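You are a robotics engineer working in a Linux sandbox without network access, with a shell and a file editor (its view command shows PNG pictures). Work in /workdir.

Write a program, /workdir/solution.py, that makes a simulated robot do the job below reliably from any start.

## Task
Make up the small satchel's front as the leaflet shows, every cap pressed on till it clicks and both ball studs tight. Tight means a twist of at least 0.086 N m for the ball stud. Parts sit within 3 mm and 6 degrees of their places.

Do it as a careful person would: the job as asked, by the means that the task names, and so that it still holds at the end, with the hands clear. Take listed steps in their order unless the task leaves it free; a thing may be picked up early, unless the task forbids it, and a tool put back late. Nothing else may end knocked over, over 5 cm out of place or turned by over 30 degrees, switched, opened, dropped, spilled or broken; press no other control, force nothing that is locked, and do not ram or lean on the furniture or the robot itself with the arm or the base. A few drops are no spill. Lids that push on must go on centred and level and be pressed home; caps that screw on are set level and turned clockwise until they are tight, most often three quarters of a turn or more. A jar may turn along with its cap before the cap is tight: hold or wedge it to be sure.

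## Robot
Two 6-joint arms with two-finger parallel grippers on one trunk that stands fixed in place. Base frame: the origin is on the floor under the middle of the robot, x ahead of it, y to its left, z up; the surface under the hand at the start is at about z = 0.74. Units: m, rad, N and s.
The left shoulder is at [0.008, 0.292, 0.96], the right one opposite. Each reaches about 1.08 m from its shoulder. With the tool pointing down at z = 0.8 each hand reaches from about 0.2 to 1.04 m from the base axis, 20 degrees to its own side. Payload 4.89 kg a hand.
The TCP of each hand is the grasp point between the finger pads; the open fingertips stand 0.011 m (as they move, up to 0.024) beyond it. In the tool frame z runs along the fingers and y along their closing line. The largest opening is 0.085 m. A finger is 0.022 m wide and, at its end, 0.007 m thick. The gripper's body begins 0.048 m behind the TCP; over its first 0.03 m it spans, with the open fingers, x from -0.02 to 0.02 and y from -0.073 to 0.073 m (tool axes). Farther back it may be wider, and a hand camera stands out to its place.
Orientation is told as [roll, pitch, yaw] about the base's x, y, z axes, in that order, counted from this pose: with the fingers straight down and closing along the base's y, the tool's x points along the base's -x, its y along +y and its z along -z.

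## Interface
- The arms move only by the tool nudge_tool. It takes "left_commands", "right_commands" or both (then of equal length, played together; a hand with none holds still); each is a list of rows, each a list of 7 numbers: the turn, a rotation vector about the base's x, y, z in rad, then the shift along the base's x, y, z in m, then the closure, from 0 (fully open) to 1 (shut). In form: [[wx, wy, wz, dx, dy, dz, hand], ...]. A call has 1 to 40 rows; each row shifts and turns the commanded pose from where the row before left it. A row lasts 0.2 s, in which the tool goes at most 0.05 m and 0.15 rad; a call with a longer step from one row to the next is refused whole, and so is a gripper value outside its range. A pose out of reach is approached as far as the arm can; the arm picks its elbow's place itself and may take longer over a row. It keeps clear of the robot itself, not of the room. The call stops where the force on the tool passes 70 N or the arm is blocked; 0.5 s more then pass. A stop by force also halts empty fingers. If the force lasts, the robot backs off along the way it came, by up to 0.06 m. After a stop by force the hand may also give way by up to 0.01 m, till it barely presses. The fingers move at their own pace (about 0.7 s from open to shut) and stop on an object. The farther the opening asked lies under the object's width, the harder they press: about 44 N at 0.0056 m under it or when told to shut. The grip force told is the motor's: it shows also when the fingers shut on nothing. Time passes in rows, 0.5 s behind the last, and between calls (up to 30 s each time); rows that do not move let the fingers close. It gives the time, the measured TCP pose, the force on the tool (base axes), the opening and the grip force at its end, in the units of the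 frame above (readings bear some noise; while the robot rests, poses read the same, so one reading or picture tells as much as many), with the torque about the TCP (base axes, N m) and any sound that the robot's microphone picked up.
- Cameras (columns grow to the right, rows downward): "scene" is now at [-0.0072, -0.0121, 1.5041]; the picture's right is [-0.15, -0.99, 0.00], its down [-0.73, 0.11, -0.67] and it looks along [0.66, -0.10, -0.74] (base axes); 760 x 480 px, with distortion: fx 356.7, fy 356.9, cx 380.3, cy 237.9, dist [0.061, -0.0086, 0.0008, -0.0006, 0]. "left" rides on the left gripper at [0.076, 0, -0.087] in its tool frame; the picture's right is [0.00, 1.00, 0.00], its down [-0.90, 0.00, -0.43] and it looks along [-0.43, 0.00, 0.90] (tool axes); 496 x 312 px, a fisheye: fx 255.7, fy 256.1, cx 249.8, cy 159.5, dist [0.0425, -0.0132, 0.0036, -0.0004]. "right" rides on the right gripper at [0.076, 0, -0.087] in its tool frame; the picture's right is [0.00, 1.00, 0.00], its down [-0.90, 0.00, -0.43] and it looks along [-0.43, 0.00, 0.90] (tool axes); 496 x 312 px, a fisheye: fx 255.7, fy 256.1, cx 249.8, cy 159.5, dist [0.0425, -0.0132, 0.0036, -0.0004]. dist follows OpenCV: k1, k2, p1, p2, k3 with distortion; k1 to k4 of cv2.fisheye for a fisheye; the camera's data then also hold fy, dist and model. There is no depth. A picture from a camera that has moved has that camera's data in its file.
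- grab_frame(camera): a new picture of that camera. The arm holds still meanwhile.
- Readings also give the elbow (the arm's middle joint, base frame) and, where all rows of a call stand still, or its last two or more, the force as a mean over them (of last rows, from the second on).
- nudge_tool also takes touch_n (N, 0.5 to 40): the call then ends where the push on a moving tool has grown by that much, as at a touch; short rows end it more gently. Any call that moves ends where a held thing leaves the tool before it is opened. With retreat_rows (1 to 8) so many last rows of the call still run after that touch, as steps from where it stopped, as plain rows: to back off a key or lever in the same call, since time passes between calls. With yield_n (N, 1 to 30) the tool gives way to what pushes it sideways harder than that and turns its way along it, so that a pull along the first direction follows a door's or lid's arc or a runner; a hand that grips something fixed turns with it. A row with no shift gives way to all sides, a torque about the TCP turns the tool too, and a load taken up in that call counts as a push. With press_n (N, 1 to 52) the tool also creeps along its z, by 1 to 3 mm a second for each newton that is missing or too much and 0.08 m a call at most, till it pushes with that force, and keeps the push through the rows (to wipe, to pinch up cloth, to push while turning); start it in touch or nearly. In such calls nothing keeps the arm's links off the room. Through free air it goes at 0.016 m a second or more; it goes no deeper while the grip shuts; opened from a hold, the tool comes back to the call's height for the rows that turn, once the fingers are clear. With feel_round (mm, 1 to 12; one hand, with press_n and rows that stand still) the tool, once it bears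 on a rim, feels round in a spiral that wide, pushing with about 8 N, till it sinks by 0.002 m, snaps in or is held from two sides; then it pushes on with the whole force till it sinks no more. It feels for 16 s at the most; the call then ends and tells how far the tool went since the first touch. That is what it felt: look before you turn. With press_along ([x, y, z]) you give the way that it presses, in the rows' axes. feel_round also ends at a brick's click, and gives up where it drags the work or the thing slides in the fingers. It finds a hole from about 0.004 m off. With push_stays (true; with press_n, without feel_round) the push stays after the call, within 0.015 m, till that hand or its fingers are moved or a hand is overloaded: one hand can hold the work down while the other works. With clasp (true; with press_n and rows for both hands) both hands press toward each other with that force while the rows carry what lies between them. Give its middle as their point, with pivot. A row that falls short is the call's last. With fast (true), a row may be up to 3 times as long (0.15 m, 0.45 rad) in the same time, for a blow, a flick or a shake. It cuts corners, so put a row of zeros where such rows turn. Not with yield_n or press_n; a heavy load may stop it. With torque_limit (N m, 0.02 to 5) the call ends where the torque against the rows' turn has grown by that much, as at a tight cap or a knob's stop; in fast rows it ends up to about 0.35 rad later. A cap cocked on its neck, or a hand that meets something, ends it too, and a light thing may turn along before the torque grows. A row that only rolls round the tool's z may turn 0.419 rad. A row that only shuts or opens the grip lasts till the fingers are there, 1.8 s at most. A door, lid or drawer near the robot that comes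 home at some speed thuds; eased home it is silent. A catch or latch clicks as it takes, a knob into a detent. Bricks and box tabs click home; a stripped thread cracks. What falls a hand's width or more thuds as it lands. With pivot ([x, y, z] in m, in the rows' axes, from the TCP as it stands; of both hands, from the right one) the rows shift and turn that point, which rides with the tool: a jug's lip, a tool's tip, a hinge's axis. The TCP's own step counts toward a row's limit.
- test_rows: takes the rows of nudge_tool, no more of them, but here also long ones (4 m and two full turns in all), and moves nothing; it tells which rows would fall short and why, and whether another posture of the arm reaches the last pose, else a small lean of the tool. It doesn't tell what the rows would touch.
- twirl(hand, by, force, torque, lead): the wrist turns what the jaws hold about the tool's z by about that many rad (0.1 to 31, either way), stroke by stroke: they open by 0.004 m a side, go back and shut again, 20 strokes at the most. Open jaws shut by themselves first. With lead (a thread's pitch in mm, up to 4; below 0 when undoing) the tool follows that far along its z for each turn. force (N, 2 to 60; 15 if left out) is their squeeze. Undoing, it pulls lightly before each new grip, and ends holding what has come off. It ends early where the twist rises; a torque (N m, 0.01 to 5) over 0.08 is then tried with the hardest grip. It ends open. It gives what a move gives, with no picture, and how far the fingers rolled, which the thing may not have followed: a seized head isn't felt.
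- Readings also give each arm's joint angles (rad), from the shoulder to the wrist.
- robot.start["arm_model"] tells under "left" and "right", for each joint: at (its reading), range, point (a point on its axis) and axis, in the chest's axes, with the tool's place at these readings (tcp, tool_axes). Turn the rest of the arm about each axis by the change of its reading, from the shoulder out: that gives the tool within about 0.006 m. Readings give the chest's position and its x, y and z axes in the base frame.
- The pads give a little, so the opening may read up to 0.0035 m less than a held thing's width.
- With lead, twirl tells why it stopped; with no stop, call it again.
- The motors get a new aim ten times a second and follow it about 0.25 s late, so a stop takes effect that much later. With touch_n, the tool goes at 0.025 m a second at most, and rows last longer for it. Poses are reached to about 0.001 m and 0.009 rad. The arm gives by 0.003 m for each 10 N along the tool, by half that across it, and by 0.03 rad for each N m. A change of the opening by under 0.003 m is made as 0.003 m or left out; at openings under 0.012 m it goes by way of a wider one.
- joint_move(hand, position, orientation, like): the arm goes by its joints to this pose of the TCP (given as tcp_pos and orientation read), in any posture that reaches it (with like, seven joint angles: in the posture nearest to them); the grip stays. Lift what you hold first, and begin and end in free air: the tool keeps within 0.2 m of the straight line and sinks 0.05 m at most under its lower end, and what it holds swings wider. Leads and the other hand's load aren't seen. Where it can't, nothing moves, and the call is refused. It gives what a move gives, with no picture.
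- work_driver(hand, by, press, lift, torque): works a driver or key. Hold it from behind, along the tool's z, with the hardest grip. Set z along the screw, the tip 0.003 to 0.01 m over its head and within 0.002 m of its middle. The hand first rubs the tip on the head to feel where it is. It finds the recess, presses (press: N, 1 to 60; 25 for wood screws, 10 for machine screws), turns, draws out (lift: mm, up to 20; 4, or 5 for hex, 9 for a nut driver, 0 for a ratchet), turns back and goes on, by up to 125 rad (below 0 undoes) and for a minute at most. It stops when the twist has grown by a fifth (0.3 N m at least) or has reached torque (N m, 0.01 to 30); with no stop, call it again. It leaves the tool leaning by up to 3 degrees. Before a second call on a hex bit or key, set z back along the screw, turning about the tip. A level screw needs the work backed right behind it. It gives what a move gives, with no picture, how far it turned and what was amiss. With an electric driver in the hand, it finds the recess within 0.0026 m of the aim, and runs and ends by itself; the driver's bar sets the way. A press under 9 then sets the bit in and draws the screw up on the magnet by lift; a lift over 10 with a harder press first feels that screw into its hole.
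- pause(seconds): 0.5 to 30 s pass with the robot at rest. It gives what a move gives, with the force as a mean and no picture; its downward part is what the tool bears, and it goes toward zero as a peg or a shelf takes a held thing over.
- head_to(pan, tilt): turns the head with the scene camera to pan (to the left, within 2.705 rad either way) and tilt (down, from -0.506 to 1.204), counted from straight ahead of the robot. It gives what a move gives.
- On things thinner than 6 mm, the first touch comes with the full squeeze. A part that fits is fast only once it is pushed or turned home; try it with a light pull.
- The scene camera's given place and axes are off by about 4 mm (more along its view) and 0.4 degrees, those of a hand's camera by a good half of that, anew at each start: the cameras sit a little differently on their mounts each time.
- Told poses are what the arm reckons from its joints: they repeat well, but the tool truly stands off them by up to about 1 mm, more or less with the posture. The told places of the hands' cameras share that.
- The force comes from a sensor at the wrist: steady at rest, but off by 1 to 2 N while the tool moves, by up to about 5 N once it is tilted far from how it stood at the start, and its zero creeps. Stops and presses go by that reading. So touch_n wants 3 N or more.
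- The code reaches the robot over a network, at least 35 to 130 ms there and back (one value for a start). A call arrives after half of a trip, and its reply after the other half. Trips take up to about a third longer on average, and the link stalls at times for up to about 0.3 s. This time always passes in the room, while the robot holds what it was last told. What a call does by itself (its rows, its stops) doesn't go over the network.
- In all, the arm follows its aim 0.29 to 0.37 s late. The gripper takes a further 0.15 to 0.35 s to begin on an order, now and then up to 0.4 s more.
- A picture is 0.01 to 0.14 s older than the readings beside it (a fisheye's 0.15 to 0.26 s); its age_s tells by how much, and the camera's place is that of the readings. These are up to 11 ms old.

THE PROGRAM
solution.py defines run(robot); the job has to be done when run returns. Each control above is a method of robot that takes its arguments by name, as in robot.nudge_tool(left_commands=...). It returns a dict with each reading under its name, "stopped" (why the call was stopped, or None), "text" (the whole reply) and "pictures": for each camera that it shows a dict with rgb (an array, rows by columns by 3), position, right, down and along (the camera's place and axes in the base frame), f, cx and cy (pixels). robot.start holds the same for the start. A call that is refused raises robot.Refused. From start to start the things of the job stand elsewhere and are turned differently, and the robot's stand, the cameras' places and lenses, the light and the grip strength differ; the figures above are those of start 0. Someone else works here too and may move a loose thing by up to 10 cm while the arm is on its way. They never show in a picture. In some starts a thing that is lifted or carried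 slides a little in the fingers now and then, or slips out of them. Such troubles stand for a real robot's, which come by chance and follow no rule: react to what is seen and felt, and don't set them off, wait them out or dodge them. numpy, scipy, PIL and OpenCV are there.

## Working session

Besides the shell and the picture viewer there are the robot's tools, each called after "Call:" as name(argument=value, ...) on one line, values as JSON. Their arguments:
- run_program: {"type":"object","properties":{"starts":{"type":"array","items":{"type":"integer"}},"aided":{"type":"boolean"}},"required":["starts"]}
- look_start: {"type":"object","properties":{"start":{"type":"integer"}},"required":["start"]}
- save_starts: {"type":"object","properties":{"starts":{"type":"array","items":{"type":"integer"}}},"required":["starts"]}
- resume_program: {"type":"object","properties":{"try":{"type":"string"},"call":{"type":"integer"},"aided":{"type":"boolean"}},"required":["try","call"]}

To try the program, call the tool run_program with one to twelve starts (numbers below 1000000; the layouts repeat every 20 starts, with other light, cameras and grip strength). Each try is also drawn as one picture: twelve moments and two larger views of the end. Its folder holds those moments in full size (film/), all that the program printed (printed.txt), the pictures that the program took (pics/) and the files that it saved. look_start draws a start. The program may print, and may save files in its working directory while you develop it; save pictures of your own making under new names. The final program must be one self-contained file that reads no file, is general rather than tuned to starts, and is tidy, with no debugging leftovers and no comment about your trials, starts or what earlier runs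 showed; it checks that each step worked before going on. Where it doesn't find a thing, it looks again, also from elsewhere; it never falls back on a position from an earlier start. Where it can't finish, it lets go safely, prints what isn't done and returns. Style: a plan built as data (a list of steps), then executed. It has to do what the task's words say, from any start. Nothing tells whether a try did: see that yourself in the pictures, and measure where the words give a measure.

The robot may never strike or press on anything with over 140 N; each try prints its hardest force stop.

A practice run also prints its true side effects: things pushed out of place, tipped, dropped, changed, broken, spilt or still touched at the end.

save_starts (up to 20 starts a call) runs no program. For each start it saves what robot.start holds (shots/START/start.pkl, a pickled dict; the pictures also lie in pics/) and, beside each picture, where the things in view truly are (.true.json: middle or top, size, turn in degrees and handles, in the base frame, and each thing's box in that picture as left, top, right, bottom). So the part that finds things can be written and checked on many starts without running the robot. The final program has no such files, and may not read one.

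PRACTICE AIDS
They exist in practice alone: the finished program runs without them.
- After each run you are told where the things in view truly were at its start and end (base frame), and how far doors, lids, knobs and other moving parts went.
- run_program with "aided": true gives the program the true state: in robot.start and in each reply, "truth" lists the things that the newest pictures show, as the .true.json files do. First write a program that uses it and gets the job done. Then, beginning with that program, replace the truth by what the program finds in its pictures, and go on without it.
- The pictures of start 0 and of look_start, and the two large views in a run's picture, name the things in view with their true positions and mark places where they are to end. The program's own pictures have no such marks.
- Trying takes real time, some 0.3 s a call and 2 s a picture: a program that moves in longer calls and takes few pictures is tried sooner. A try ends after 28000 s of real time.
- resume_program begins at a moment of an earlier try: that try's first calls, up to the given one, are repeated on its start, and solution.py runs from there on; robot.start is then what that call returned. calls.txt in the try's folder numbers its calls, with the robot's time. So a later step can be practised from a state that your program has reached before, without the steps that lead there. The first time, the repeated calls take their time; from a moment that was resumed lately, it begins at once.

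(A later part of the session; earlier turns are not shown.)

```bash
cd /workdir; cat dev/p1_*.py dev/p2_*.py
```

```text
import re
from collections import Counter
from contextlib import suppress
from dataclasses import dataclass
from functools import lru_cache

import cv2
import numpy as np
from scipy.spatial.transform import Rotation

MM = 1e-3
UP = np.array([0.0, 0.0, 1.0])


# ---------------------------------------------------------------- poses

def frame(position=(0, 0, 0), turn=(0, 0, 0)):
    """A 4 x 4 pose from a position and a rotation vector."""
    pose = np.eye(4)
    pose[:3, :3] = cv2.Rodrigues(np.array(turn, float))[0]
    pose[:3, 3] = position
    return pose


def level(position, yaw=0.0):
    return frame(position, (0, 0, yaw))


def inverse(pose):
    return np.linalg.inv(pose)


def carry(pose, points):
    return np.asarray(points, float) @ pose[:3, :3].T + pose[:3, 3]


def shifted(pose, by):
    return frame(by) @ pose


def lifted(pose, height):
    return shifted(pose, (0, 0, height))


def varied(pose, change):
    """The pose shifted by change[:3] and turned in place by change[3:], in the outer axes."""
    result = frame(turn=change[3:6]) @ pose
    result[:3, 3] = pose[:3, 3] + change[:3]
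    return result


def difference(pose, start):
    """The change that takes start to pose; the counterpart of varied."""
    turn = Rotation.from_matrix(pose[:3, :3] @ start[:3, :3].T).as_rotvec()
    return np.r_[pose[:3, 3] - start[:3, 3], turn]


def yaw_of(pose):
    """The turn about the vertical, told by the y axis, so that a lean about that axis doesn't change it."""
    return np.arctan2(-pose[0, 1], pose[1, 1])


def glide(start, end, step, turn):
    """Even steps from one pose to another, with the yaw and the lean changing apart."""
    ends = np.array([np.r_[pose[:3, 3], yaw_of(pose), difference(pose, level((0, 0, 0), yaw_of(pose)))[3:]
                           @ level((0, 0, 0), yaw_of(pose))[:3, :3]] for pose in (start, end)])
    change = ends[1] - ends[0]
    count = max(1, int(np.ceil(max(norm(change[:3]) / step, norm(change[3:]) / turn))))
    return [level(at[:3], at[3]) @ frame(turn=at[4:]) for at in np.linspace(*ends, count + 1)[1:]]


def tilt_of(pose):
    return np.arccos(np.clip(pose[2, 2], -1, 1))


def leaning(degrees):
    return frame(turn=(0, np.radians(degrees), 0))


def wrap(angle):
    return (angle + np.pi) % (2 * np.pi) - np.pi


def norm(vector):
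    return float(np.linalg.norm(vector))


def unit(vectors):
    return vectors / (np.linalg.norm(vectors, axis=-1, keepdims=True) + 1e-12)


def lattice(low, high, spacing):
    """Evenly spaced points that fill a box, its faces included."""
    axes = [np.linspace(a, b, 1 + int(np.ceil((b - a) / spacing))) for a, b in zip(low, high)]
    return np.stack(np.meshgrid(*axes, indexing='ij'), -1).reshape(-1, len(axes))


# ---------------------------------------------------------------- shapes (drawn in mm)

STEP, LIGHT_LINE, DARK_LINE = 0, 1, -1
HOLE_RADIUS = 2.5

# Heights of the surfaces that things rest on.
TABLE, BOARD, PEDESTAL, RISER, FACE = 0.740, 0.748, 0.755, 0.757, 0.782

# A colour is a range of log(red / green) and a range of log(blue / green), after white balance.
GREY = (-0.08, 0.08), (-0.11, 0.10)
WOOD = (0.09, 0.27), (-0.38, -0.12)
TAN = (0.08, 0.32), (-0.47, -0.18)
SUEDE = (0.11, 0.25), (-0.33, -0.15)
CREAM = (-0.03, 0.18), (-0.35, -0.10)
BROWN = (0.27, 0.62), (-0.48, -0.16)
DARK_BROWN = (0.17, 0.50), (-0.22, 0.02)
GREEN = (-0.75, -0.18), (-0.16, 0.14)
RED = (0.55, 1.40), (-0.25, 0.25)
GOLD = (0.03, 0.50), (-2.00, -0.42)
BLUE = (-1.00, -0.12), (0.18, 1.10)
PINK = (0.22, 0.80), (0.03, 0.40)


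def arc(x, y, radius, start, end):
    angles = np.radians(np.linspace(start, end, 2 + int(abs(end - start) / 12)))
    return np.c_[x + radius * np.cos(angles), y + radius * np.sin(angles)]


def mirrored(right_half):
    """A closed anticlockwise outline from its right half, given from the bottom up."""
    half = np.vstack(right_half).astype(float)
    return np.vstack([half, half[::-1] * (-1, 1), half[:1]])


def rounded(half_width, bottom, top, bottom_radius, top_radius):
    return mirrored([arc(half_width - bottom_radius, bottom + bottom_radius, bottom_radius, -90, 0),
                     arc(half_width - top_radius, top - top_radius, top_radius, 0, 90)])


def raised(line, height):
    """Points in m from a flat line and its height, both in mm."""
    return np.c_[line, np.full(len(line), height)] * MM


def along(line, spacing):
    """Evenly spaced points on a line of points, and the line's direction at each."""
    run = np.r_[0, np.cumsum(np.linalg.norm(np.diff(line, axis=0), axis=1))]
    count = max(2, int(round(run[-1] / spacing)))
    places = (np.arange(count) + 0.5) * run[-1] / count

    def at(offset):
        return np.stack([np.interp(places + offset, run, column) for column in line.T], -1)

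    return at(0), unit(at(0.3 * spacing) - at(-0.3 * spacing))


def contour_of(lines):
    """Points, directions and kinds from (line in m, spacing in mm, kind of edge) entries."""
    pieces = []
    for line, spacing, kind in lines:
        points, directions = along(line, spacing * MM)
        pieces.append((points, directions, np.full(len(points), kind)))
    return [np.concatenate(column) for column in zip(*pieces)]


class Shape:
    """blocks are sets of points whose hulls hold the shape, and stand is the height at which it is laid out.

    tilts are those at which it can lie, and tipping is the greatest at which it may be let go to right it.
    """

    def __init__(self, name, colour, blocks, box, stand, tilts, tipping):
        self.name, self.colour, self.blocks, self.points = name, colour, blocks, np.vstack(blocks)
        self.box, self.reach = np.array([box.min(0), box.max(0)]), norm(np.ptp(box, axis=0)) / 2
        self.stand, self.tilts, self.tipping = stand, tilts, np.radians(tipping)

    def rest(self, tilt=0):
        """Its pose when it lies at this tilt on a floor at height 0."""
        return lifted(leaning(tilt), -carry(leaning(tilt), self.points)[:, 2].min())


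class Plate(Shape):
    """A flat part with its origin on its face and a plain back; y points to the satchel's handle."""

    def __init__(self, name, colour, outline, holes=(), stitches=None, marks=(), thickness=4.0, trim=None):
        self.height, holes = thickness * MM, np.reshape(holes, (-1, 2))
        spacing = np.clip(np.ptp(outline, axis=0).max() / 80, 0.9, 2.2)
        top, bottom = ([(raised(outline, z), spacing, STEP)]
                       + [(raised(arc(x, y, HOLE_RADIUS, 0, 360), z), 1.0, STEP) for x, y in holes]
                       for z in (0, -thickness))
        top += [(raised(mark, 0), 1.5, DARK_LINE) for mark in marks]
        if stitches is not None:
            top.append((raised(stitches, 0), 0.6 * spacing, LIGHT_LINE))
        self.from_above = contour_of(top), contour_of(bottom[:1])
        self.from_below = contour_of(bottom), contour_of(top[:1])
        self.inner = raised([spot for spot in lattice(outline.min(0), outline.max(0), 3 * spacing)
                             if cv2.pointPolygonTest(outline.astype(np.float32), tuple(spot), True) > 4.5
                             and np.all(np.linalg.norm(holes - spot, axis=1) > 5)], 0)
        self.trim, blocks = [], [np.vstack([raised(outline, 0), raised(outline, -thickness)])]
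        if trim:
            trim_colour, line, height, radius = trim
            self.trim = [(trim_colour, along(raised(line, height), 2 * MM)[0])]
            blocks.append(np.vstack([raised(arc(x, y, radius, 0, 360), height + radius) for x, y in line]))
        super().__init__(name, colour, blocks, blocks[0], RISER, (0, 180), 72)

    def spots(self, pose):
        """(colour, points) pairs for the side that is up."""
        return [(self.colour, self.inner) if pose[2, 2] > 0 else (SUEDE, self.inner - UP * self.height), *self.trim]

    def contour(self, eye):
        """What a camera at eye (in the part's frame) sees of the edges."""
        near, far = self.from_above if eye[2] > -self.height else self.from_below
        facing = np.sum(np.cross(far[1], UP) * unit(eye - far[0]), axis=1) > 0.3
        facing &= self.height < 10 * MM
        return [np.concatenate([one, other[facing]]) for one, other in zip(near, far)]


class Turned(Shape):
    """A round part with its origin in the middle of its foot, made of convex (radius, height) profiles.

    A bore goes through it; a socket opens in its foot only.
    """

    def __init__(self, name, colour, profiles, tilts, tipping, bore=None, socket=None):
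        self.bore, self.socket = bore, socket
        self.radius, self.height = np.vstack(profiles).max(0) * MM
        ring = unit(along(arc(0, 0, 1, 0, 360), 0.1)[0])
        bodies = [np.vstack([raised(radius * ring, height) for radius, height in profile]) for profile in profiles]
        self.inner = np.vstack([0.6 * body[::7] + 0.4 * body.mean(0) for body in bodies])
        if bore:
            self.inner = raised(0.65 * self.radius / MM * ring[::3], self.height / MM)
        super().__init__(name, colour, bodies, np.vstack(bodies), PEDESTAL, tilts, tipping)

    def spots(self, pose):
        return [(self.colour, self.inner)]

    def contour(self, eye):
        """The silhouette from eye (in the part's frame), and the rims of a flat face."""
        sight = unit(UP * self.height / 2 - eye)
        axes = np.linalg.svd(sight[None])[2][1:]

        def flat(points):
            return ((points - eye) @ axes.T * norm(eye) / ((points - eye) @ sight)[:, None] / MM).astype(np.float32)

        rims = [body[cv2.convexHull(flat(body), returnPoints=False)[:, 0]] for body in self.blocks]
        pieces = []
        for rim in rims:
            points, directions, kinds = contour_of([(np.vstack([rim, rim[:1]]), 0.7, STEP)])
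            free = np.ones(len(points), bool)
            for hull in (flat(other) for other in rims if other is not rim):
                free &= [cv2.pointPolygonTest(hull, (float(u), float(v)), True) < -0.4 for u, v in flat(points)]
            pieces.append((points[free], directions[free], kinds[free]))
        hole = self.bore or (self.socket if sight[2] > 0.4 else None)
        if hole:
            top = self.height / MM if eye[2] > 0 else 0.0
            near = np.degrees(np.arctan2(eye[1], eye[0]))
            pieces.append(contour_of([(raised(arc(0, 0, hole, 0, 360), top), 0.6, STEP),
                                      (raised(arc(0, 0, self.radius / MM, near - 55, near + 55), top), 0.7, STEP)]))
        return [np.concatenate(column) for column in zip(*pieces)]


def domed_cap(name, colour, radius, side, height):
    angles = np.radians(np.linspace(0, 80, 7))
    dome = zip(radius * np.cos(angles), side + (height - side) * np.sin(angles) / np.sin(angles[-1]))
    return Turned(name, colour, [[(radius, 0), *dome]], (0, 90, 180), 92, socket=2.2)


LEAFLET = Plate('leaflet', GREY, rounded(210, 0, 297, 0.3, 0.3), thickness=0.0)
LEAFLET_REST = frame((0, 0, 0.004), (np.radians(60), 0, 0))
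SATCHEL = Plate('satchel', BROWN, rounded(111.15, -78.1, 78.1, 14, 14), thickness=42.0,
                stitches=rounded(107.4, -74.3, 74.3, 10.6, 10.6),
                trim=(DARK_BROWN, [(-38, 95), (-29, 104), (29, 104), (38, 95)], -21, 5))
FLAP = Plate('flap panel', GREEN, rounded(105.1, -28.1, 28.1, 19, 4.5),
             [(-89, 6), (-54, 6), (-15, 8), (0, -15), (15, 8), (54, 6), (89, 6)],
             rounded(102.15, -25.05, 25.05, 16, 2.5))
POCKET = Plate('pocket panel', TAN, rounded(102.1, -27.1, 27.1, 13, 3.5), [(-89, -4), (-54, -4), (54, -4), (89, -4)])
BADGE = Plate('cat badge', CREAM, mirrored([arc(11, -8.5, 16.1, -90, 0), (27.1, 11.5), (24, 24.7), (9, 11.6)]),
              [(-15, 5.5), (0, -17.5), (15, 5.5)],
              marks=[[(side * 11.5, low), (side * 22.5, high)]
                     for side in (-1, 1) for low, high in ((-13, -7.7), (-16.3, -13.5))])
STRAP = Plate('closing strap', DARK_BROWN, mirrored([(0, -61.9), (9.5, -52.8), arc(5.5, 57.7, 4, 0, 90)]),
              [(0, -42), (0, 50)], mirrored([(0, -57.8), (6.55, -51.4), (6.55, 58.7)]))
TAB = Plate('ring tab', RED, rounded(10, -14, 21, 10, 0.3), [(0, 0)],
            trim=(GOLD, [(-12, 19), *arc(0, 22.5, 12, 180, 0), (12, 19)], -2, 1.5))
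RIVET_CAP = domed_cap('rivet cap', GOLD, 6.9, 4.2, 6.8)
EYE_CAP = domed_cap('eye cap', BLUE, 6.05, 4.3, 7.2)
NOSE_CAP = domed_cap('nose cap', PINK, 6.05, 4.3, 7.2)
CONCHO = Turned('silver concho', GREY, [[(11.1, 0), (11.1, 4)]], (0,), 45, bore=2.6)
STUD = Turned('ball stud', GOLD, [[(7.9, 0), (7.9, 7.2), (5, 9.5)], arc(0, 18.2, 8.25, -70, 80)], (0, 90), 5)

# Boxes that lie within the satchel's body and its handle's bar.
SATCHEL_BOXES = np.array([[(-107, -74, -42), (107, 74, -1.5)], [(-29, 100, -25), (29, 108, -17)]]) * MM

# The satchel's posts: x, y and height.
POSTS = [(0, 27, 13)] + [(side * x, y, height) for side in (-1, 1) for x, y, height in (
    (15, 50, 13), (54.1, 48.1, 13), (89.2, 48.1, 13), (89.2, -44.1, 9), (54.1, -44.1, 17.5))]


# ---------------------------------------------------------------- the hand's shape
# Its frame has the origin at the TCP, z up along the fingers and y along their closing line.

FULL_GAP = 0.085
FINGER_REACH = ([0.0, 12.3, 21.3, 29.3, 42.4, 55.3, 68.4, 85.1], [24.0, 24.1, 24.0, 23.6, 22.2, 20.0, 16.6, 10.8])
CAMERA_MOUNT = frame((-0.0757, 0, 0.087)) @ leaning(-25.51) @ np.array(
    [[0, 1, 0, 0], [1, 0, 0, 0], [0, 0, -1, 0], [0, 0, 0, 1.0]])


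def finger_reach(gap):
    """How far the fingertips stand beyond the TCP at this opening."""
    return float(np.interp(gap / MM, *FINGER_REACH)) * MM


class Pads:
    """The outlines of the wide open finger pads."""

    edges = contour_of([(np.array(line) * MM, 0.6, STEP) for side in (-1, 1) for line in (
        [(-9.3, side * 43.4, -10), (-9.3, side * 48.4, -10)],
        [(-6.5, side * 42.4, -10), (8, side * 42.4, -10)],
        [(10.1, side * 42.4, -8), (10.1, side * 42.4, 15)])])

    def contour(self, eye):
        return self.edges


def hand_boxes(gap):
    """Boxes in the hand's frame that hold the fingers and the gripper's body."""
    inner, tip = gap / 2 - 0.7 * MM, -finger_reach(gap)
    boxes = [[(-0.022, -0.075, 0.046), (0.022, 0.075, 0.12)]]
    for side in (-1, 1):
        for half, thickness, low, high in ((0.011, 0.009, tip, tip + 0.040), (0.010, 0.017, tip + 0.004, tip + 0.040),
                                           (0.019, 0.040, tip + 0.034, 0.050)):
            near, far = sorted((side * inner, side * (inner + thickness)))
            boxes.append([(-half, near, low), (half, far, high)])
    return np.array(boxes)


@lru_cache(maxsize=None)
def hand_points(gap):
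    """Points that fill the fingers, the gripper, its camera and the wrist's tube."""
    fingers = [lattice(low, high, 0.004 if high[0] < 0.015 else 0.012) for low, high in hand_boxes(gap)]
    camera = carry(CAMERA_MOUNT, lattice((-0.018, -0.018, -0.030), (0.018, 0.018, 0.005), 0.012))
    tube = [raised(arc(0, 0, radius, 0, 360), height) for radius, height in ((40, 72), (42, 110), (48, 150), (50, 200))]
    return np.vstack([*fingers, camera, *tube])
```

```bash
cd /workdir; cat dev/p3_*.py dev/p4_*.py
```

```text
# ---------------------------------------------------------------- pictures

def tint_of(rgb):
    logs = np.log(rgb + 0.03)
    return logs[..., ::2] - logs[..., 1:2]


def likeness(tints, colour):
    """From 0 to 1, how well each (least tint, greatest tint) meets a colour's ranges."""
    low, high = np.array(colour, np.float32).T
    return np.prod(np.clip(0.5 + np.minimum(tints[..., 2:] - low, high - tints[..., :2]) / 0.06, 0, 1), axis=-1)


def white_balance(images):
    """The gains that make the commonest nearly grey tint, the table's, grey."""
    rgb = np.concatenate([cv2.blur(image, (3, 3)).reshape(-1, 3)[::3] for image in images]) / 255
    tints = tint_of(rgb[(rgb.min(1) > 0.25) & (rgb.max(1) < 0.95)])
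    grey = np.array([0.04, -0.10])
    for radius in (0.2, 0.12, 0.08, 0.06, 0.06):
        grey = np.median(tints[np.linalg.norm(tints - grey, axis=1) < radius], axis=0)
    return np.exp(-1.06 * np.array([grey[0], 0, grey[1]]))


class Picture:
    """A picture with its lens; pose is the camera's, and screens are (pose, box) pairs that hide things."""

    def __init__(self, data, gains=1.0):
        raw = cv2.GaussianBlur(data['rgb'].astype(np.float32) / 255, (0, 0), 0.6)
        self.rgb = raw * np.float32(gains)
        self.lab = cv2.cvtColor(self.rgb / np.float32(np.max(gains)), cv2.COLOR_RGB2Lab)
        burnt = 0.15 * np.clip((raw - 0.93) / 0.05, 0, 1)  # an overexposed channel may be brighter than it reads
        self.tint = np.dstack([tint_of(self.rgb) - burnt[..., 1:2], tint_of(self.rgb) + burnt[..., ::2]])
        self.focal, self.centre = np.array([data['f'], data['fy']]), np.array([data['cx'], data['cy']])
        self.bend, self.fisheye = np.array(data['dist'], float), data['model'] == 'fisheye'
        self.pose = frame(data['position'])
        axes = np.array([data['right'], data['down'], data['along']]).T
        self.pose[:3, :3] = Rotation.from_matrix(axes).as_matrix()
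        self.screens = []

    def pixels(self, points):
        """Where points in the camera's frame fall in the picture."""
        x, y, z = np.moveaxis(points, -1, 0)
        k = self.bend
        if self.fisheye:
            radius = np.hypot(x, y) + 1e-12
            angle = np.arctan2(radius, z)
            scale = angle * np.polyval([*k[::-1], 1], np.minimum(angle, 1.4) ** 2) / radius
            u, v = x * scale, y * scale
        else:
            x, y = x / np.maximum(z, 1e-3), y / np.maximum(z, 1e-3)
            square = x * x + y * y
            scale = np.polyval([k[4], k[1], k[0], 1], np.minimum(square, 3))
            u = x * scale + 2 * k[2] * x * y + k[3] * (square + 2 * x * x)
            v = y * scale + 2 * k[3] * x * y + k[2] * (square + 2 * y * y)
        return np.stack([u, v], -1) * self.focal + self.centre

    def project(self, points):
        return self.pixels(carry(inverse(self.pose), points))

    def shows(self, points, margin=3):
        """Which points in the base frame lie in the picture and behind no screen."""
        pixels = self.project(points)
        seen = np.all((pixels > margin) & (pixels < np.array(self.rgb.shape[1::-1]) - 1 - margin), axis=-1)
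        for pose, (low, high) in self.screens:
            back = inverse(pose)
            eye = carry(back, self.pose[:3, 3])
            way = carry(back, points) - eye + 1e-12
            first, second = (low - eye) / way, (high - eye) / way
            enter, leave = np.minimum(first, second).max(-1), np.maximum(first, second).min(-1)
            seen &= (enter > leave) | (enter > 1) | (leave < 0)
        return seen


def sample(image, pixels):
    pixels = pixels.astype(np.float32)
    return cv2.remap(image, pixels[..., 0], pixels[..., 1], cv2.INTER_CUBIC, borderMode=cv2.BORDER_REPLICATE)


# ---------------------------------------------------------------- fitting a shape's edges

# How many pixels off an edge is sought, round by round.
NEAR = (5, 3.5, 2.5, 1.5, 1.5)
FAR = (9, 7, *NEAR)


def edge_offsets(picture, pixels, normals, kinds, reach):
    """For each pixel, the offset along its normal to the best edge of its kind, and that edge's worth."""
    steps = np.arange(-int(2 * reach) - 5, int(2 * reach) + 6) / 2
    across = pixels[:, None] + normals[:, None] * steps[:, None]
    sideways = normals[:, None, ::-1] * (0.7, -0.7)
    profile = sum(sample(picture.lab, across + k * sideways) for k in (-1, 0, 1)) / 3
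    step = np.linalg.norm(profile[:, 6:-2] - profile[:, 2:-6], axis=-1)
    light = profile[..., 0] * kinds[:, None]
    before, after = light[:, 4:-4] - light[:, :-8], light[:, 4:-4] - light[:, 8:]
    is_step = (kinds == STEP)[:, None]
    response = np.where(is_step, step, (before + after) / 2)
    strength = np.maximum(np.where(is_step, step / 2, np.minimum(before, after)), 0)[:, 1:-1]
    left, middle, right = response[:, :-2], response[:, 1:-1], response[:, 2:]
    places = steps[5:-5] + 0.25 * np.clip((right - left) / (2 * middle - left - right + 1e-6), -1, 1)
    worth = np.where((middle >= left) & (middle > right), strength ** 2 / (strength ** 2 + 9), 0)
    best = np.argmax(worth * np.exp(-0.5 * (places / reach) ** 2), axis=1)
    rows = np.arange(len(best))
    return places[rows, best], worth[rows, best]


def match_edges(picture, shape, in_camera, reach):
    """The shape's visible edge points, with the edge that each one finds in the picture."""
    points, directions, kinds = shape.contour(inverse(in_camera)[:3, 3])
    if not isinstance(shape, Pads):
        seen = picture.shows(carry(picture.pose @ in_camera, points))
        points, directions, kinds = points[seen], directions[seen], kinds[seen]
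    if len(points) == 0:
        return points, np.zeros((0, 2)), np.zeros((0, 2)), np.zeros(0), np.zeros(0)
    pixels = picture.pixels(carry(in_camera, points))
    normals = unit(picture.pixels(carry(in_camera, points + 1e-4 * directions)) - pixels)[:, ::-1] * (1, -1)
    offsets, worth = edge_offsets(picture, pixels, normals, kinds, reach)
    return points, normals, pixels + normals * offsets[:, None], offsets, worth


def align(sights, spread, reaches):
    """Finds the changes that lay each (picture, shape, changes -> pose in camera) on its edges.

    spread is how large each change is likely to be. Gives the changes,
    and the share of each sight's edges that the picture bears out.
    """
    spread = np.maximum(spread, 1e-7)
    changes, steps = np.zeros(len(spread)), np.eye(len(spread)) * 1e-5
    for reach in reaches:
        matches = [match_edges(picture, shape, place(changes), reach) for picture, shape, place in sights]
        worth = np.concatenate([match[4] for match in matches])

        def misses(at):
            return np.concatenate([np.sum((picture.pixels(carry(place(at), points)) - found) * normals, axis=1)
                                   for (picture, _, place), (points, normals, found, _, _) in zip(sights, matches)])

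        miss = misses(changes)
        slopes = np.stack([misses(changes + step) - miss for step in steps], -1) / 1e-5
        move = np.zeros(len(spread))
        for _ in range(4):
            weights = 2 * worth / (1 + ((miss + slopes @ move) / (0.3 * reach)) ** 2) ** 2
            stiffness = slopes.T @ (slopes * weights[:, None]) + np.diag(spread ** -2)
            move = -np.linalg.solve(stiffness, slopes.T @ (weights * miss) + changes / spread ** 2)
        changes = changes + move
    shares = []
    for picture, shape, place in sights:
        offsets, worth = match_edges(picture, shape, place(changes), 1.5)[3:]
        shares.append(np.sum(worth * np.exp(-(offsets / 0.8) ** 2)) / max(len(worth), 20))
    return changes, shares


@dataclass
class Fit:
    pose: np.ndarray
    share: float


def fit(shape, pose, pictures, spread, reaches=NEAR):
    """Refines a pose in the base frame; spread is in mm and mrad."""
    sights = [(picture, shape, lambda change, back=inverse(picture.pose): back @ varied(pose, change))
              for picture in pictures]
    change, shares = align(sights, np.array(spread) * MM, reaches)
    return Fit(varied(pose, change), float(np.mean(shares)))


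# ---------------------------------------------------------------- finding things

# Scores from which a reading is worth a closer look, is believed where it was expected, and is believed anywhere.
FAINT, FAIR, SURE = 0.12, 0.25, 0.36


@dataclass(eq=False)
class Thing:
    shape: Shape
    pose: np.ndarray
    score: float = 1.0
    inspected: bool = False

    @property
    def middle(self):
        return carry(self.pose, self.shape.box.mean(0))

    @property
    def points(self):
        return carry(self.pose, self.shape.points)

    @property
    def floor(self):
        return self.points[:, 2].min()

    @property
    def resting_tilt(self):
        """The nearest tilt at which it can lie, in degrees."""
        return min(self.shape.tilts, key=lambda tilt: abs(np.radians(tilt) - tilt_of(self.pose)))

    def turned(self, turn):
        """Its pose after a turn about its middle."""
        return frame(self.middle, turn) @ shifted(self.pose, -self.middle)

    def repeats(self, other, pictures):
        """Whether this is only another reading of what the pictures show of the other."""
        if self.shape.spots(self.pose)[0][0] != other.shape.spots(other.pose)[0][0]:
            return False
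        if norm(self.middle - other.middle) > self.shape.reach + other.shape.reach + 0.05:
            return False
        shares = []
        for picture in [picture for picture in pictures if picture.shows(self.middle)] or pictures:
            hulls = [cv2.convexHull(picture.project(thing.points).astype(np.float32)) for thing in (self, other)]
            shares.append(cv2.intersectConvexConvex(*hulls)[0] / max(1, min(map(cv2.contourArea, hulls))))
        return np.mean(shares) > 0.4


def is_round(shape, pose):
    """Whether the shape looks the same however it is turned about the vertical."""
    return isinstance(shape, Turned) and abs(pose[2, 2]) > 0.99


def colour_match(shape, pose, pictures):
    """From 0 to 1, how well the pictures show the shape's colours where this pose puts them."""
    matches = []
    for colour, spots in shape.spots(pose):
        points = carry(pose, spots)
        values = np.concatenate([likeness(sample(picture.tint, picture.project(points)[None])[0], colour)
                                 [picture.shows(points)] for picture in pictures])
        matches.append(values.mean() if len(values) else 0.0)
    return matches[0] * np.mean(matches) ** 0.5


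def socket_match(thing, pictures):
    """From 0.5 to 1, how well the pictures bear out a cap's way up: its socket shows as a dark middle."""
    shape, upright = thing.shape, thing.resting_tilt == 0
    if not isinstance(shape, Turned) or not shape.socket or thing.resting_tilt == 90:
        return 1.0
    end = np.vstack([(0, 0), arc(0, 0, 0.65 * shape.radius / MM, 0, 360)])
    points = carry(thing.pose, raised(end, upright * shape.height / MM))
    lights = [sample(picture.lab[..., 0], picture.project(points)[None])[0]
              for picture in pictures if picture.shows(points[0])]
    ratio = np.mean([light[0] / (np.median(light[1:]) + 1) for light in lights] or [1])
    return float(np.interp(ratio, (0.72, 0.88), (0.5, 1) if upright else (1, 0.5)))


def judged(shape, pose, pictures, spread, reaches=NEAR):
    """Fits a shape near a pose, and scores it by its edges and its colours."""
    pictures = [picture for picture in pictures if picture.shows(carry(pose, shape.inner)).mean() > 0.3]
    if not pictures:
        return Thing(shape, pose, 0.0)
    result = fit(shape, pose, pictures, spread, reaches)
    return Thing(shape, result.pose, result.share * colour_match(shape, result.pose, pictures))


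def best(things):
    return max(things, key=lambda thing: thing.score)


def level_reading(guess, pictures):
    """Judges a guess, also the other way round, and a long thing also shifted along its length."""
    shape = guess.shape
    if is_round(shape, guess.pose):
        return judged(shape, guess.pose, pictures, [3, 3, 2.5, 0, 0, 0])
    size = np.ptp(shape.box, axis=0)
    shifts = (0, -5 * MM, 5 * MM) if size.max() > 3 * np.median(size) else (0,)
    return best(judged(shape, shifted(guess.turned(UP * yaw), shift * guess.pose[:3, np.argmax(size)]), pictures,
                       [3, 3, 2.5, 0, 0, 80]) for yaw in (0, np.pi) for shift in shifts)


def slanted_reading(thing, pictures):
    """A clearly better reading in which the thing is propped up at one side, or else the thing itself."""
    shape, spread = thing.shape, [5, 5, 6, 200, 200, 100]
    across = np.minimum(1, 0.045 / np.ptp(shape.box, axis=0))
    turns = [sign * angle * across[1 - axis] ** 0.7 * thing.pose[:3, axis]
             for axis in (0, 1) for sign in (-1, 1) for angle in (0.4, 0.85)]
    slanted = best(judged(shape, thing.turned(turn), pictures, spread, FAR) for turn in [np.zeros(3), *turns])
    for _ in range(2):
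        slanted = best([slanted, *(judged(shape, slanted.turned(angle * slanted.pose[:3, 2]), pictures, spread, FAR)
                                   for angle in (0, np.pi))])
    return slanted if slanted.score > thing.score + 0.08 else thing


class TopView:
    """What some pictures show of level planes, as maps whose rows run along x and columns along y."""

    def __init__(self, pictures, centre, half_size, cell=1.5 * MM):
        self.pictures, self.cell, self.cache = pictures, cell, {}
        self.counts = 4 * np.ceil(np.broadcast_to(half_size, 2) / cell / 2).astype(int)
        self.corner = np.array(centre[:2]) - cell * (self.counts - 1) / 2

    def places(self, cells):
        return self.corner + self.cell * np.asarray(cells)

    def layers(self, height):
        """Each picture's weights and tints at this height, and their mean edges as doubled angles."""
        height = round(height / 0.003) * 0.003
        if height not in self.cache:
            coarse = self.places(np.moveaxis(np.indices(self.counts // 4), 0, -1) * 4 + 1.5)
            points = np.dstack([coarse, np.full(coarse.shape[:2], height)])
            size = tuple(self.counts[::-1].tolist())
            weights, tints, edges = [], [], []
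            for picture in self.pictures:
                pixels = cv2.resize(picture.project(points), size)
                weights.append(cv2.resize(picture.shows(points, 6).astype(np.float32), size))
                tints.append(sample(picture.tint, pixels))
                lab = sample(picture.lab, pixels)
                by_x, by_y = cv2.Sobel(lab, -1, 0, 1) / 4, cv2.Sobel(lab, -1, 1, 0) / 4
                edge = np.dstack([np.sum(by_x ** 2 - by_y ** 2, -1), np.sum(2 * by_x * by_y, -1)])
                edges.append(edge / (np.sum(by_x ** 2 + by_y ** 2, -1)[..., None] + 60))
            weights = np.array(weights) / np.maximum(np.sum(weights, 0), 1)
            self.cache[height] = weights, np.array(tints), np.sum(weights[..., None] * edges, 0)
        return self.cache[height]

    def coloured(self, colour, height):
        weights, tints, _ = self.layers(height)
        return np.sum(weights * likeness(tints, colour), 0)

    def guesses(self, shape, tilt, floor, bears, least):
        """The likeliest places of a shape that lies at this tilt on this floor."""
        rest = shape.rest(tilt)
        points, directions, kinds = shape.contour(carry(inverse(rest), 0.2 * UP))
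        chosen = np.flatnonzero(kinds == STEP)[::max(1, np.sum(kinds == STEP) // 60)]
        points, directions = carry(rest, points[chosen]), directions[chosen] @ rest[:3, :3].T
        colour, spots = shape.spots(rest)[0]
        spots = carry(rest, spots[::max(1, len(spots) // 25)])
        height = floor + np.median(points[:, 2])
        tinted = self.coloured(colour, height).astype(np.float32)
        edges, slants, tints = (cv2.GaussianBlur(layer, (0, 0), 0.8).ravel()
                                for layer in (*np.moveaxis(self.layers(height)[2], -1, 0), tinted))
        radius = int(np.linalg.norm(points[:, :2], axis=1).max() / self.cell) + 2
        cells = np.argwhere(cv2.blur(tinted, (5, 5)) > 0.3)
        cells = cells[np.all((cells >= radius) & (cells < self.counts - radius), axis=1)
                      & ((cells.sum(1) % 2 == 0) | (radius < 30))]
        cells = cells[bears(self.places(cells), floor)]
        strides = np.array([self.counts[1], 1])
        starts = (cells @ strides)[:, None]
        yaws = [0.0] if is_round(shape, rest) else np.linspace(0, 2 * np.pi, 12 + 2 * radius, endpoint=False)
        worths = []
        for yaw in yaws:
            on_edges, on_spots = (starts + np.round(carry(level((0, 0, 0), yaw), at)[:, :2] / self.cell).astype(int)
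                                  @ strides for at in (points, spots))
            doubled = 2 * (np.arctan2(directions[:, 1], directions[:, 0]) + yaw + np.pi / 2).astype(np.float32)
            outline = (edges[on_edges] @ np.cos(doubled) + slants[on_edges] @ np.sin(doubled)) / len(points)
            worths.append((outline + tints[on_spots].mean(1)) / 2)
        worths, guesses = np.array(worths), []
        peaks = worths.max(0)
        while len(guesses) < 12 and len(peaks) and peaks.max() > least:
            peak = np.argmax(peaks)
            pose = level((*self.places(cells[peak]), floor), yaws[np.argmax(worths[:, peak])]) @ rest
            guesses.append(Thing(shape, pose, peaks[peak]))
            peaks[np.linalg.norm(cells - cells[peak], axis=1) < max(6, radius / 3)] = 0
        return guesses

    def find(self, shape, floors, bears, count, known=(), astray=False):
        """Readings of about count things of this shape, on those floors for which bears(places, floor) holds.

        Known things are passed over. A thing that is astray may lie in any way.
        """
        things = []
        for tilt in shape.tilts if astray or shape is STUD else (0,):
            guesses = [guess for floor in floors for guess in self.guesses(shape, tilt, floor, bears, 0.45 - astray / 10)]
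            chosen = []
            for guess in sorted(guesses, key=lambda guess: -guess.score):
                if (len(chosen) < 2 * count and not any(guess.repeats(other, self.pictures) for other in known)
                        and sum(guess.repeats(other, self.pictures) for other in chosen) < 2):
                    chosen.append(guess)
            things += [level_reading(guess, self.pictures) for guess in chosen]
            if astray and chosen and best(things).score < 0.5:
                things += [slanted_reading(thing, self.pictures) for thing in things[-len(chosen):][:2]]
        for thing in things:
            thing.score *= socket_match(thing, self.pictures) if astray else 1
        return things


def find_satchel(view):
    """The satchel's pose, or None."""
    found = [thing for thing in view.find(SATCHEL, [TABLE], lambda places, floor: slice(None), 2) if thing.score > 0.1]
    return lifted(best(found).pose, FACE - best(found).pose[2, 3]) if found else None


def find_wall(scene):
    """The y of the wall on the right, from the dark crease along its foot."""
    xs, ys = np.arange(0.36, 0.95, 0.004), np.arange(-0.9, -0.4, 0.002)
    points = np.stack(np.meshgrid(xs, ys, TABLE, indexing='ij'), -1)[:, :, 0]
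    light = sample(scene.lab[..., 0], scene.project(points))
    return float(ys[6 + np.argmax(np.median(light[:, 12:] + light[:, :-12] - 2 * light[:, 6:-6], axis=0))])


def find_board(view, satchel, outward):
    """The corners of the wooden board on one side of the satchel, or None."""
    wood = (view.coloured(WOOD, BOARD) > 0.6).astype(np.uint8)
    wood = cv2.morphologyEx(wood, cv2.MORPH_OPEN, np.ones((5, 5), np.uint8))
    wood = cv2.morphologyEx(wood, cv2.MORPH_CLOSE, np.ones((7, 7), np.uint8))
    patches = [view.places(outline[:, 0, ::-1]).astype(np.float32)
               for outline in cv2.findContours(wood, cv2.RETR_EXTERNAL, cv2.CHAIN_APPROX_SIMPLE)[0]]
    patches = [patch for patch in patches if cv2.contourArea(patch) > 0.004 and 0.42 < patch[:, 0].mean() < 0.95
               and (patch[:, 1].mean() - satchel[1, 3]) * outward > 0.1]
    return raised(cv2.boxPoints(cv2.minAreaRect(np.vstack(patches))) / MM, BOARD / MM) if patches else None


def find_leaflet(scene, behind):
    """The pose of the leaflet's foot: it is a busy patch with a calm border, farther off than behind."""
    light = scene.lab[..., 0]
    slope = np.hypot(cv2.Sobel(light, -1, 0, 1), cv2.Sobel(light, -1, 1, 0)) / 4
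    busy = cv2.GaussianBlur(slope ** 2 / (slope ** 2 + 25), (0, 0), 1.2)
    inside = raised(lattice((-195, 15), (195, 255), 30), 0)
    outside = along(raised(rounded(228, -20, 315, 1, 1), 0), 25 * MM)[0]
    places = lattice((behind[0] + 0.06, behind[1] - 0.3, TABLE), (behind[0] + 0.36, behind[1] + 0.3, TABLE), 0.01)
    things = []
    for yaw in np.radians(np.arange(-120, -59, 5)):
        pose = level((0, 0, 0), yaw) @ LEAFLET_REST
        within, around = (sample(busy, scene.project(places[:, None] + carry(pose, points))).mean(1)
                          for points in (inside, outside))
        things.append(Thing(LEAFLET, shifted(pose, places[np.argmax(within - around)]), np.max(within - around)))
    fits = [fit(LEAFLET, thing.pose, [scene], [20, 20, 0, 0, 0, 80])
            for thing in sorted(things, key=lambda thing: -thing.score)[:4]]
    return max(fits, key=lambda result: result.share).pose
```

```bash
cd /workdir; cat dev/p5_*.py dev/p6_*.py
```

```text
# ---------------------------------------------------------------- moving a hand

class Trouble(Exception):
    """Something didn't go as it should; it can be tried again."""


class Slip(Trouble):
    """A part has left the fingers."""


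class GiveUp(Exception):
    """The job can't be finished."""


class Hand:
    """One arm. Its pose is reckoned in the frame that its own camera sees."""

    HOUSING = 0.065 * unit(lattice((-1, -1, -1), (1, 1, 1), 1))

    def __init__(self, robot, side):
        self.robot, self.side, self.outward = robot, side, 1 if side == 'left' else -1
        self.base = np.array([0.06, 0.42 * self.outward, 0.96])
        self.mount, self.gains, self.rise, self.offset = CAMERA_MOUNT, 1.0, 0.0, np.zeros(3)
        self.heard_snap = False
        self.note(robot.start)
        self.closure = 0.0

    def note(self, reply):
        self.told = np.array(reply[f'{self.side}_tcp_pos'])
        self.pose = frame(self.told + self.offset,
                          Rotation.from_euler('xyz', reply[f'{self.side}_orientation']).as_rotvec())
        self.gap, self.grip = reply[f'{self.side}_finger_gap'], reply[f'{self.side}_grasp_force']
        self.heard_snap |= any(line.startswith('heard') and 'snap' in line
                               for line in reply.get('text', '').splitlines())
        return reply.get('stopped')

    def posture(self, pose):
        """For a pose of the hand: points on the wrist's housings, the arm's stretch, and whether the wrist can take it."""
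        wrist = pose[:3, 3] + 0.242 * pose[:3, 2]
        x, y, _ = wrist - self.base
        azimuth = np.arctan2(y, x) + self.outward * np.arcsin(min(1, 0.134 / np.hypot(x, y)))
        across = np.array([-np.sin(azimuth), np.cos(azimuth), 0])
        back = unit(np.cross(pose[:3, 2], across))
        joints = wrist + np.array([0 * back, 0.1 * back, 0.1 * back + 0.127 * self.outward * across])
        roll = np.arctan2(back @ pose[:3, 1], -back @ pose[:3, 0])
        possible = (abs(roll) < 2.75 and abs(yaw_of(pose)) < 2.6 and abs(across @ pose[:3, 2]) < 0.88
                    and abs(pose[2, 1]) < 0.55 and tilt_of(pose) < 1.4 and norm(wrist[:2]) > 0.25)
        return (joints[:, None] + self.HOUSING).reshape(-1, 3), norm(joints[2] - self.base), possible

    def rows(self, poses, step=None):
        """Rows through these poses, with a halt at each; climbs and descents go at half speed."""
        rows = []
        for start, end in zip([self.pose, *poses], poses):
            way = difference(end, start)
            if norm(way) > 1e-6:
                path = [start, *glide(start, end, step or (0.02 if abs(way[2]) > norm(way[:2]) else 0.04), 0.14)]
                changes = [difference(after, before) for before, after in zip(path, path[1:])]
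                rows += [[*change[3:].tolist(), *change[:3].tolist(), self.closure] for change in changes] + self.still(1)
        return rows

    def still(self, count):
        return [[0.0] * 6 + [self.closure]] * count

    def play(self, rows, **options):
        """Plays rows; gives the reason if they were stopped."""
        for first in range(0, len(rows), 40):
            stopped = self.note(self.robot.nudge_tool(**{f'{self.side}_commands': rows[first:first + 40]}, **options))
            if stopped and 'left the tool' in stopped:
                raise Slip(f'a part slipped from the {self.side} hand')
            if stopped:
                return stopped
        return None

    def move(self, *poses, step=None):
        stopped = self.play(self.rows(poses, step))
        error = difference(poses[-1], self.pose)
        if stopped or norm(error[:3]) > 0.008 or norm(error[3:]) > 0.08:
            raise Trouble(f'the {self.side} arm fell short of its goal')

    def feel(self, goal, force=4.0, step=2 * MM):
        """Goes toward the goal till it touches something; gives how high above the goal it ends."""
        self.play(self.rows([goal], step), touch_n=force)
        return self.pose[2, 3] - goal[2, 3]

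    def settle(self, target, shift=0.4 * MM, turn=0.012):
        """Corrects the pose by way of small detours, since the arm ignores very small steps."""
        for _ in range(5):
            error = difference(target, self.pose)
            turned = max(abs(error[5]), norm(error[3:5]) / 2) > turn
            if not turned and norm(error[:2]) < shift and abs(error[2]) < 2.5 * shift:
                return
            goal = target if turned else shifted(self.pose, error[:3])
            self.move(varied(goal, np.array([0, 0, 0.003, 0, 0, 0.02 * turned])), goal)

    def ask_gap(self, gap):
        """Sets the opening for the rows to come."""
        self.closure = float(np.clip(1 - gap / FULL_GAP, 0, 1))

    def set_gap(self, gap):
        self.ask_gap(gap)
        self.play(self.still(2))

    @property
    def holds(self):
        return self.closure > 0 and self.grip > 8 and self.gap > FULL_GAP * (1 - self.closure) + 1.5 * MM

    def snapshot(self):
        return self.robot.grab_frame(camera=self.side)['pictures'][self.side]

    def develop(self, data):
        """The Picture of a snapshot that was taken at the present opening."""
        picture = Picture(data, self.gains)
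        picture.hand = lifted(picture.pose @ inverse(CAMERA_MOUNT), self.rise)
        picture.pose = picture.hand @ self.mount
        picture.screens = [(picture.hand, box) for box in hand_boxes(self.gap)]
        return picture

    def look(self):
        picture = self.develop(self.snapshot())
        self.pose, self.offset = picture.hand, picture.hand[:3, 3] - self.told
        return picture

    def calibrate(self, pictures, satchel):
        """Finds how the camera sits on the hand from views of the satchel and the open fingers; gives the satchel's pose."""
        sights = [(picture, SATCHEL, lambda change, hand=picture.hand:
                   inverse(hand @ varied(CAMERA_MOUNT, change[:6])) @ varied(satchel, change[6:]))
                  for picture in pictures]
        sights += [(picture, Pads(), lambda change: inverse(varied(CAMERA_MOUNT, change[:6]))) for picture in pictures]
        spread = np.array([3, 3, 3, 6, 6, 6, 6, 6, 3, 0, 0, 40]) * MM
        change = align(sights, spread, FAR)[0]
        satchel = varied(satchel, change[6:])
        self.mount, self.rise = varied(CAMERA_MOUNT, change[:6]), FACE - satchel[2, 3]
        return lifted(satchel, self.rise)


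# ---------------------------------------------------------------- what stands where

class Heights:
    """A map of how high things stand, in cells of 1 mm."""

    CORNER, SIZE = np.array([0.0, -0.95]), np.array([1300, 1800])

    def __init__(self, cells=None):
        self.cells = np.full(self.SIZE, TABLE, np.float32) if cells is None else cells

    @classmethod
    def index(cls, points):
        return np.clip(np.round((points[..., :2] - cls.CORNER) / MM), 0, cls.SIZE - 1).astype(np.int32)

    def at(self, points):
        return self.cells[tuple(np.moveaxis(self.index(points), -1, 0))]

    def paint(self, points):
        """Raises the map over the points' hull to the highest of them."""
        hull = cv2.convexHull(np.ascontiguousarray(self.index(points)[:, ::-1]))
        column, row, width, height = cv2.boundingRect(hull)
        patch = cv2.fillConvexPoly(np.zeros((height, width), np.float32), hull - np.int32([column, row]),
                                   float(points[:, 2].max()))
        area = self.cells[row:row + height, column:column + width]
        np.maximum(area, patch, out=area)

    def grown(self, margin):
        """The map with everything widened by margin mm, or narrowed if that is below 0."""
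        kernel = np.ones((2 * abs(margin) + 1,) * 2, np.uint8)
        return Heights((cv2.dilate if margin > 0 else cv2.erode)(self.cells, kernel))


class Room:
    """What is known of the table: the fixtures, the satchel with its parts, and the loose parts."""

    def __init__(self):
        self.wall, self.leaflet, self.overview = None, None, None
        self.satchel, self.satchel_home = None, None
        self.boards, self.stands = [], []
        self.loose, self.fitted = [], []
        self.failures = []  # poses of a hand that didn't work out

    @property
    def wanted(self):
        return PART_COUNTS - Counter(shape for shape, _ in self.fitted)

    @property
    def missing(self):
        return self.wanted - Counter(thing.shape for thing in self.loose)

    def loose_of(self, shape):
        return [thing for thing in self.loose if thing.shape is shape]

    def forget(self, thing):
        self.loose = [other for other in self.loose if other is not thing]

    def on_satchel(self):
        return [Thing(shape, self.satchel @ seat) for shape, seat in self.fitted]

    def floors(self):
        """The map of the broad surfaces that a loose part may lie on."""
        heights = Heights()
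        for board in self.boards:
            heights.paint(board)
        for thing in [Thing(SATCHEL, self.satchel), *self.on_satchel()]:
            heights.paint(carry(thing.pose, thing.shape.blocks[0]))
        return heights

    def heights(self, without=None):
        """The map of everything that is known to be there."""
        heights = self.floors()
        heights.paint(lattice((0, -1, 2), (2, self.wall, 2), 9))
        for up in np.arange(0, 0.297, 0.008):
            edge = carry(self.leaflet, [(-0.212, up - 0.004, 0.002), (0.212, up - 0.004, 0.002)])
            behind = 0.2 * unit(self.leaflet[:3, 1] * (1, 1, 0))
            heights.paint(np.vstack([edge, edge + behind]) + 0.010 * UP)
        posts = [carry(self.satchel, raised(arc(x, y, 2, 0, 360), height)) for x, y, height in POSTS]
        things = [Thing(SATCHEL, self.satchel), *self.on_satchel(), *self.loose]
        blocks = [carry(thing.pose, block) for thing in things if thing is not without for block in thing.shape.blocks]
        for block in self.stands + posts + blocks:
            heights.paint(block)
        return heights

    def note_stands(self):
        """Adds the stands under the loose parts. The pedestals form a grid, so bare ones may continue its rows."""
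        standing = [thing for thing in self.loose if tilt_of(thing.pose) < 0.1 and abs(thing.floor - thing.shape.stand) < MM]
        self.stands = [carry(thing.pose, thing.shape.blocks[0] * (0.85, 0.85, 0) - thing.shape.height * UP)
                       for thing in standing if isinstance(thing.shape, Plate)]
        feet = [thing.pose[:3, 3] for thing in standing if isinstance(thing.shape, Turned)]
        beyond = [2 * one - two for one in feet for two in feet if abs(norm(one - two) - 0.045) < 0.004]
        floors, taken = self.floors(), np.vstack([np.zeros(3), *(thing.points for thing in self.loose)])
        bare = [point for point in beyond if floors.at(point) > TABLE + MM
                and np.linalg.norm(taken[:, :2] - point[:2], axis=1).min() > 2.5 * MM]
        self.stands += [raised(arc(*point[:2] / MM, 5, 0, 360), PEDESTAL / MM + 3) for point in feet + bare]

    def rested(self, thing):
        """The thing at the height of the floor under it, if it is near to one."""
        under = self.floors().at(thing.middle + lattice((-0.01, -0.01, 0), (0.01, 0.01, 0), 0.01)).tolist()
        if np.any(np.isclose(under, BOARD)) and tilt_of(thing.pose) < 0.1:
            under.append(thing.shape.stand)
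        drop = min(np.array(under) - thing.floor, key=abs)
        return Thing(thing.shape, lifted(thing.pose, drop if abs(drop) < 2.5 * MM else 0), thing.score)

    def distinct(self, things, view, least):
        """Those readings that score well enough and repeat no other thing, the best first."""
        known, kept = self.loose + self.on_satchel(), []
        for thing in sorted(things, key=lambda thing: -thing.score * thing.shape.reach ** 0.5):
            if thing.score > least and not any(thing.repeats(other, view.pictures) for other in known + kept):
                kept.append(self.rested(thing))
        return sorted(kept, key=lambda thing: -thing.score)

    def note(self, things):
        """Adds loose parts; of a shape that there would be too many of, the best seen are kept."""
        things = sorted(self.loose + things, key=lambda thing: -thing.score)
        self.loose = [thing for place, thing in enumerate(things)
                      if sum(other.shape is thing.shape for other in things[:place]) < self.wanted[thing.shape]]

    def laid_out(self, view):
        """The parts that a view shows on their stands or lying flat beside them."""
        floors, found = self.floors(), []

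        def bears(places, floor):
            around = places[:, None] + lattice((-0.008, -0.008), (0.008, 0.008), 0.008)
            return np.any(abs(floors.at(around) - min(floor, BOARD)) < MM, axis=1)

        for shape in PART_COUNTS:
            alike = sum(count for other, count in PART_COUNTS.items() if other.colour == shape.colour)
            found += view.find(shape, [shape.stand, BOARD, TABLE], bears, alike + 1)
        for thing in found:
            thing.score *= 1 if abs(thing.floor - thing.shape.stand) < 3.5 * MM else 0.8
        return self.distinct(found, view, FAIR)

    def strays(self, view, least):
        """The missing parts that a view shows, on whatever they may have fallen."""
        heights, floors, found = self.heights(), self.floors().grown(-6), []
        for shape in self.missing:
            props = heights.grown(int(shape.reach / MM))

            def bears(places, floor, props=props):
                return ((floors.at(places) < floor + 0.005) & (props.at(places) > floor - 0.005)
                        & (heights.at(places) < FACE + 0.05))

            found += view.find(shape, np.arange(TABLE, FACE + 0.016, 0.007), bears, 2, self.loose + self.on_satchel(), True)
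        return self.distinct(found, view, least)

    def free_spot(self, without):
        """A bare place on the table in front of the satchel."""
        view = self.overview
        places = view.places(np.moveaxis(np.indices(view.counts), 0, -1))
        bare = (view.coloured(GREY, TABLE) > 0.5) & (self.heights(without).at(places) < TABLE + MM)
        room = cv2.distanceTransform(bare.astype(np.uint8), cv2.DIST_L2, 3) * view.cell
        away = np.linalg.norm(places - (self.satchel[0, 3] - 0.2, -0.05), axis=-1)
        return np.r_[places[np.unravel_index(np.argmin(away + 5 * np.maximum(0.10 - room, 0)), away.shape)], TABLE]


class Space:
    """Tells where a hand may be."""

    def __init__(self, room, without=None):
        self.heights, self.failures = room.heights(without), room.failures
        self.tight, self.roomy, self.costs = self.heights.grown(1), self.heights.grown(5), {}

    def cost(self, hand, pose, gap, margin=0.3 * MM, load=np.zeros((0, 3))):
        """0 for an easy pose, more for an awkward or cramped one, infinite for one that can't be."""
        housings, stretch, possible = hand.posture(pose)
        stretch = max(stretch, hand.posture(lifted(pose, 0.03))[1])
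        if not (possible and 0.2 < stretch < 0.805):
            return np.inf
        points = np.vstack([housings, carry(pose, np.vstack([hand_points(round(gap, 3)), load]))])
        cells = tuple(Heights.index(points).T)
        tight, cramped = ((points[:, 2] - layer.cells[cells]).min() < margin for layer in (self.tight, self.roomy))
        return np.inf if tight else 1.5 * cramped + 0.2 * abs(yaw_of(pose)) + 30 * max(0, stretch - 0.77)

    def rate(self, hand, pose, gap, margin=0.3 * MM):
        """Like cost, but a pose is dearer once it has failed, and out of the question after two failures."""
        key = hand.side, (pose.round(4) + 0.0).tobytes(), gap, margin
        if key not in self.costs:
            failures = sum(norm(pose[:2, 3] - other[:2, 3]) < 0.008 and norm(pose[:3, :3] - other[:3, :3]) < 0.45
                           for side, other in self.failures if side == hand.side)
            self.costs[key] = self.cost(hand, pose, gap, margin) + (0, 5, np.inf)[min(failures, 2)]
        return self.costs[key]

    def hides(self, point, eye):
        """Whether something stands between a point and an eye."""
        ray = point + np.linspace(0.012, 0.09, 20)[:, None] * unit(eye - point)
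        return np.any(self.heights.at(ray) > ray[:, 2])
```

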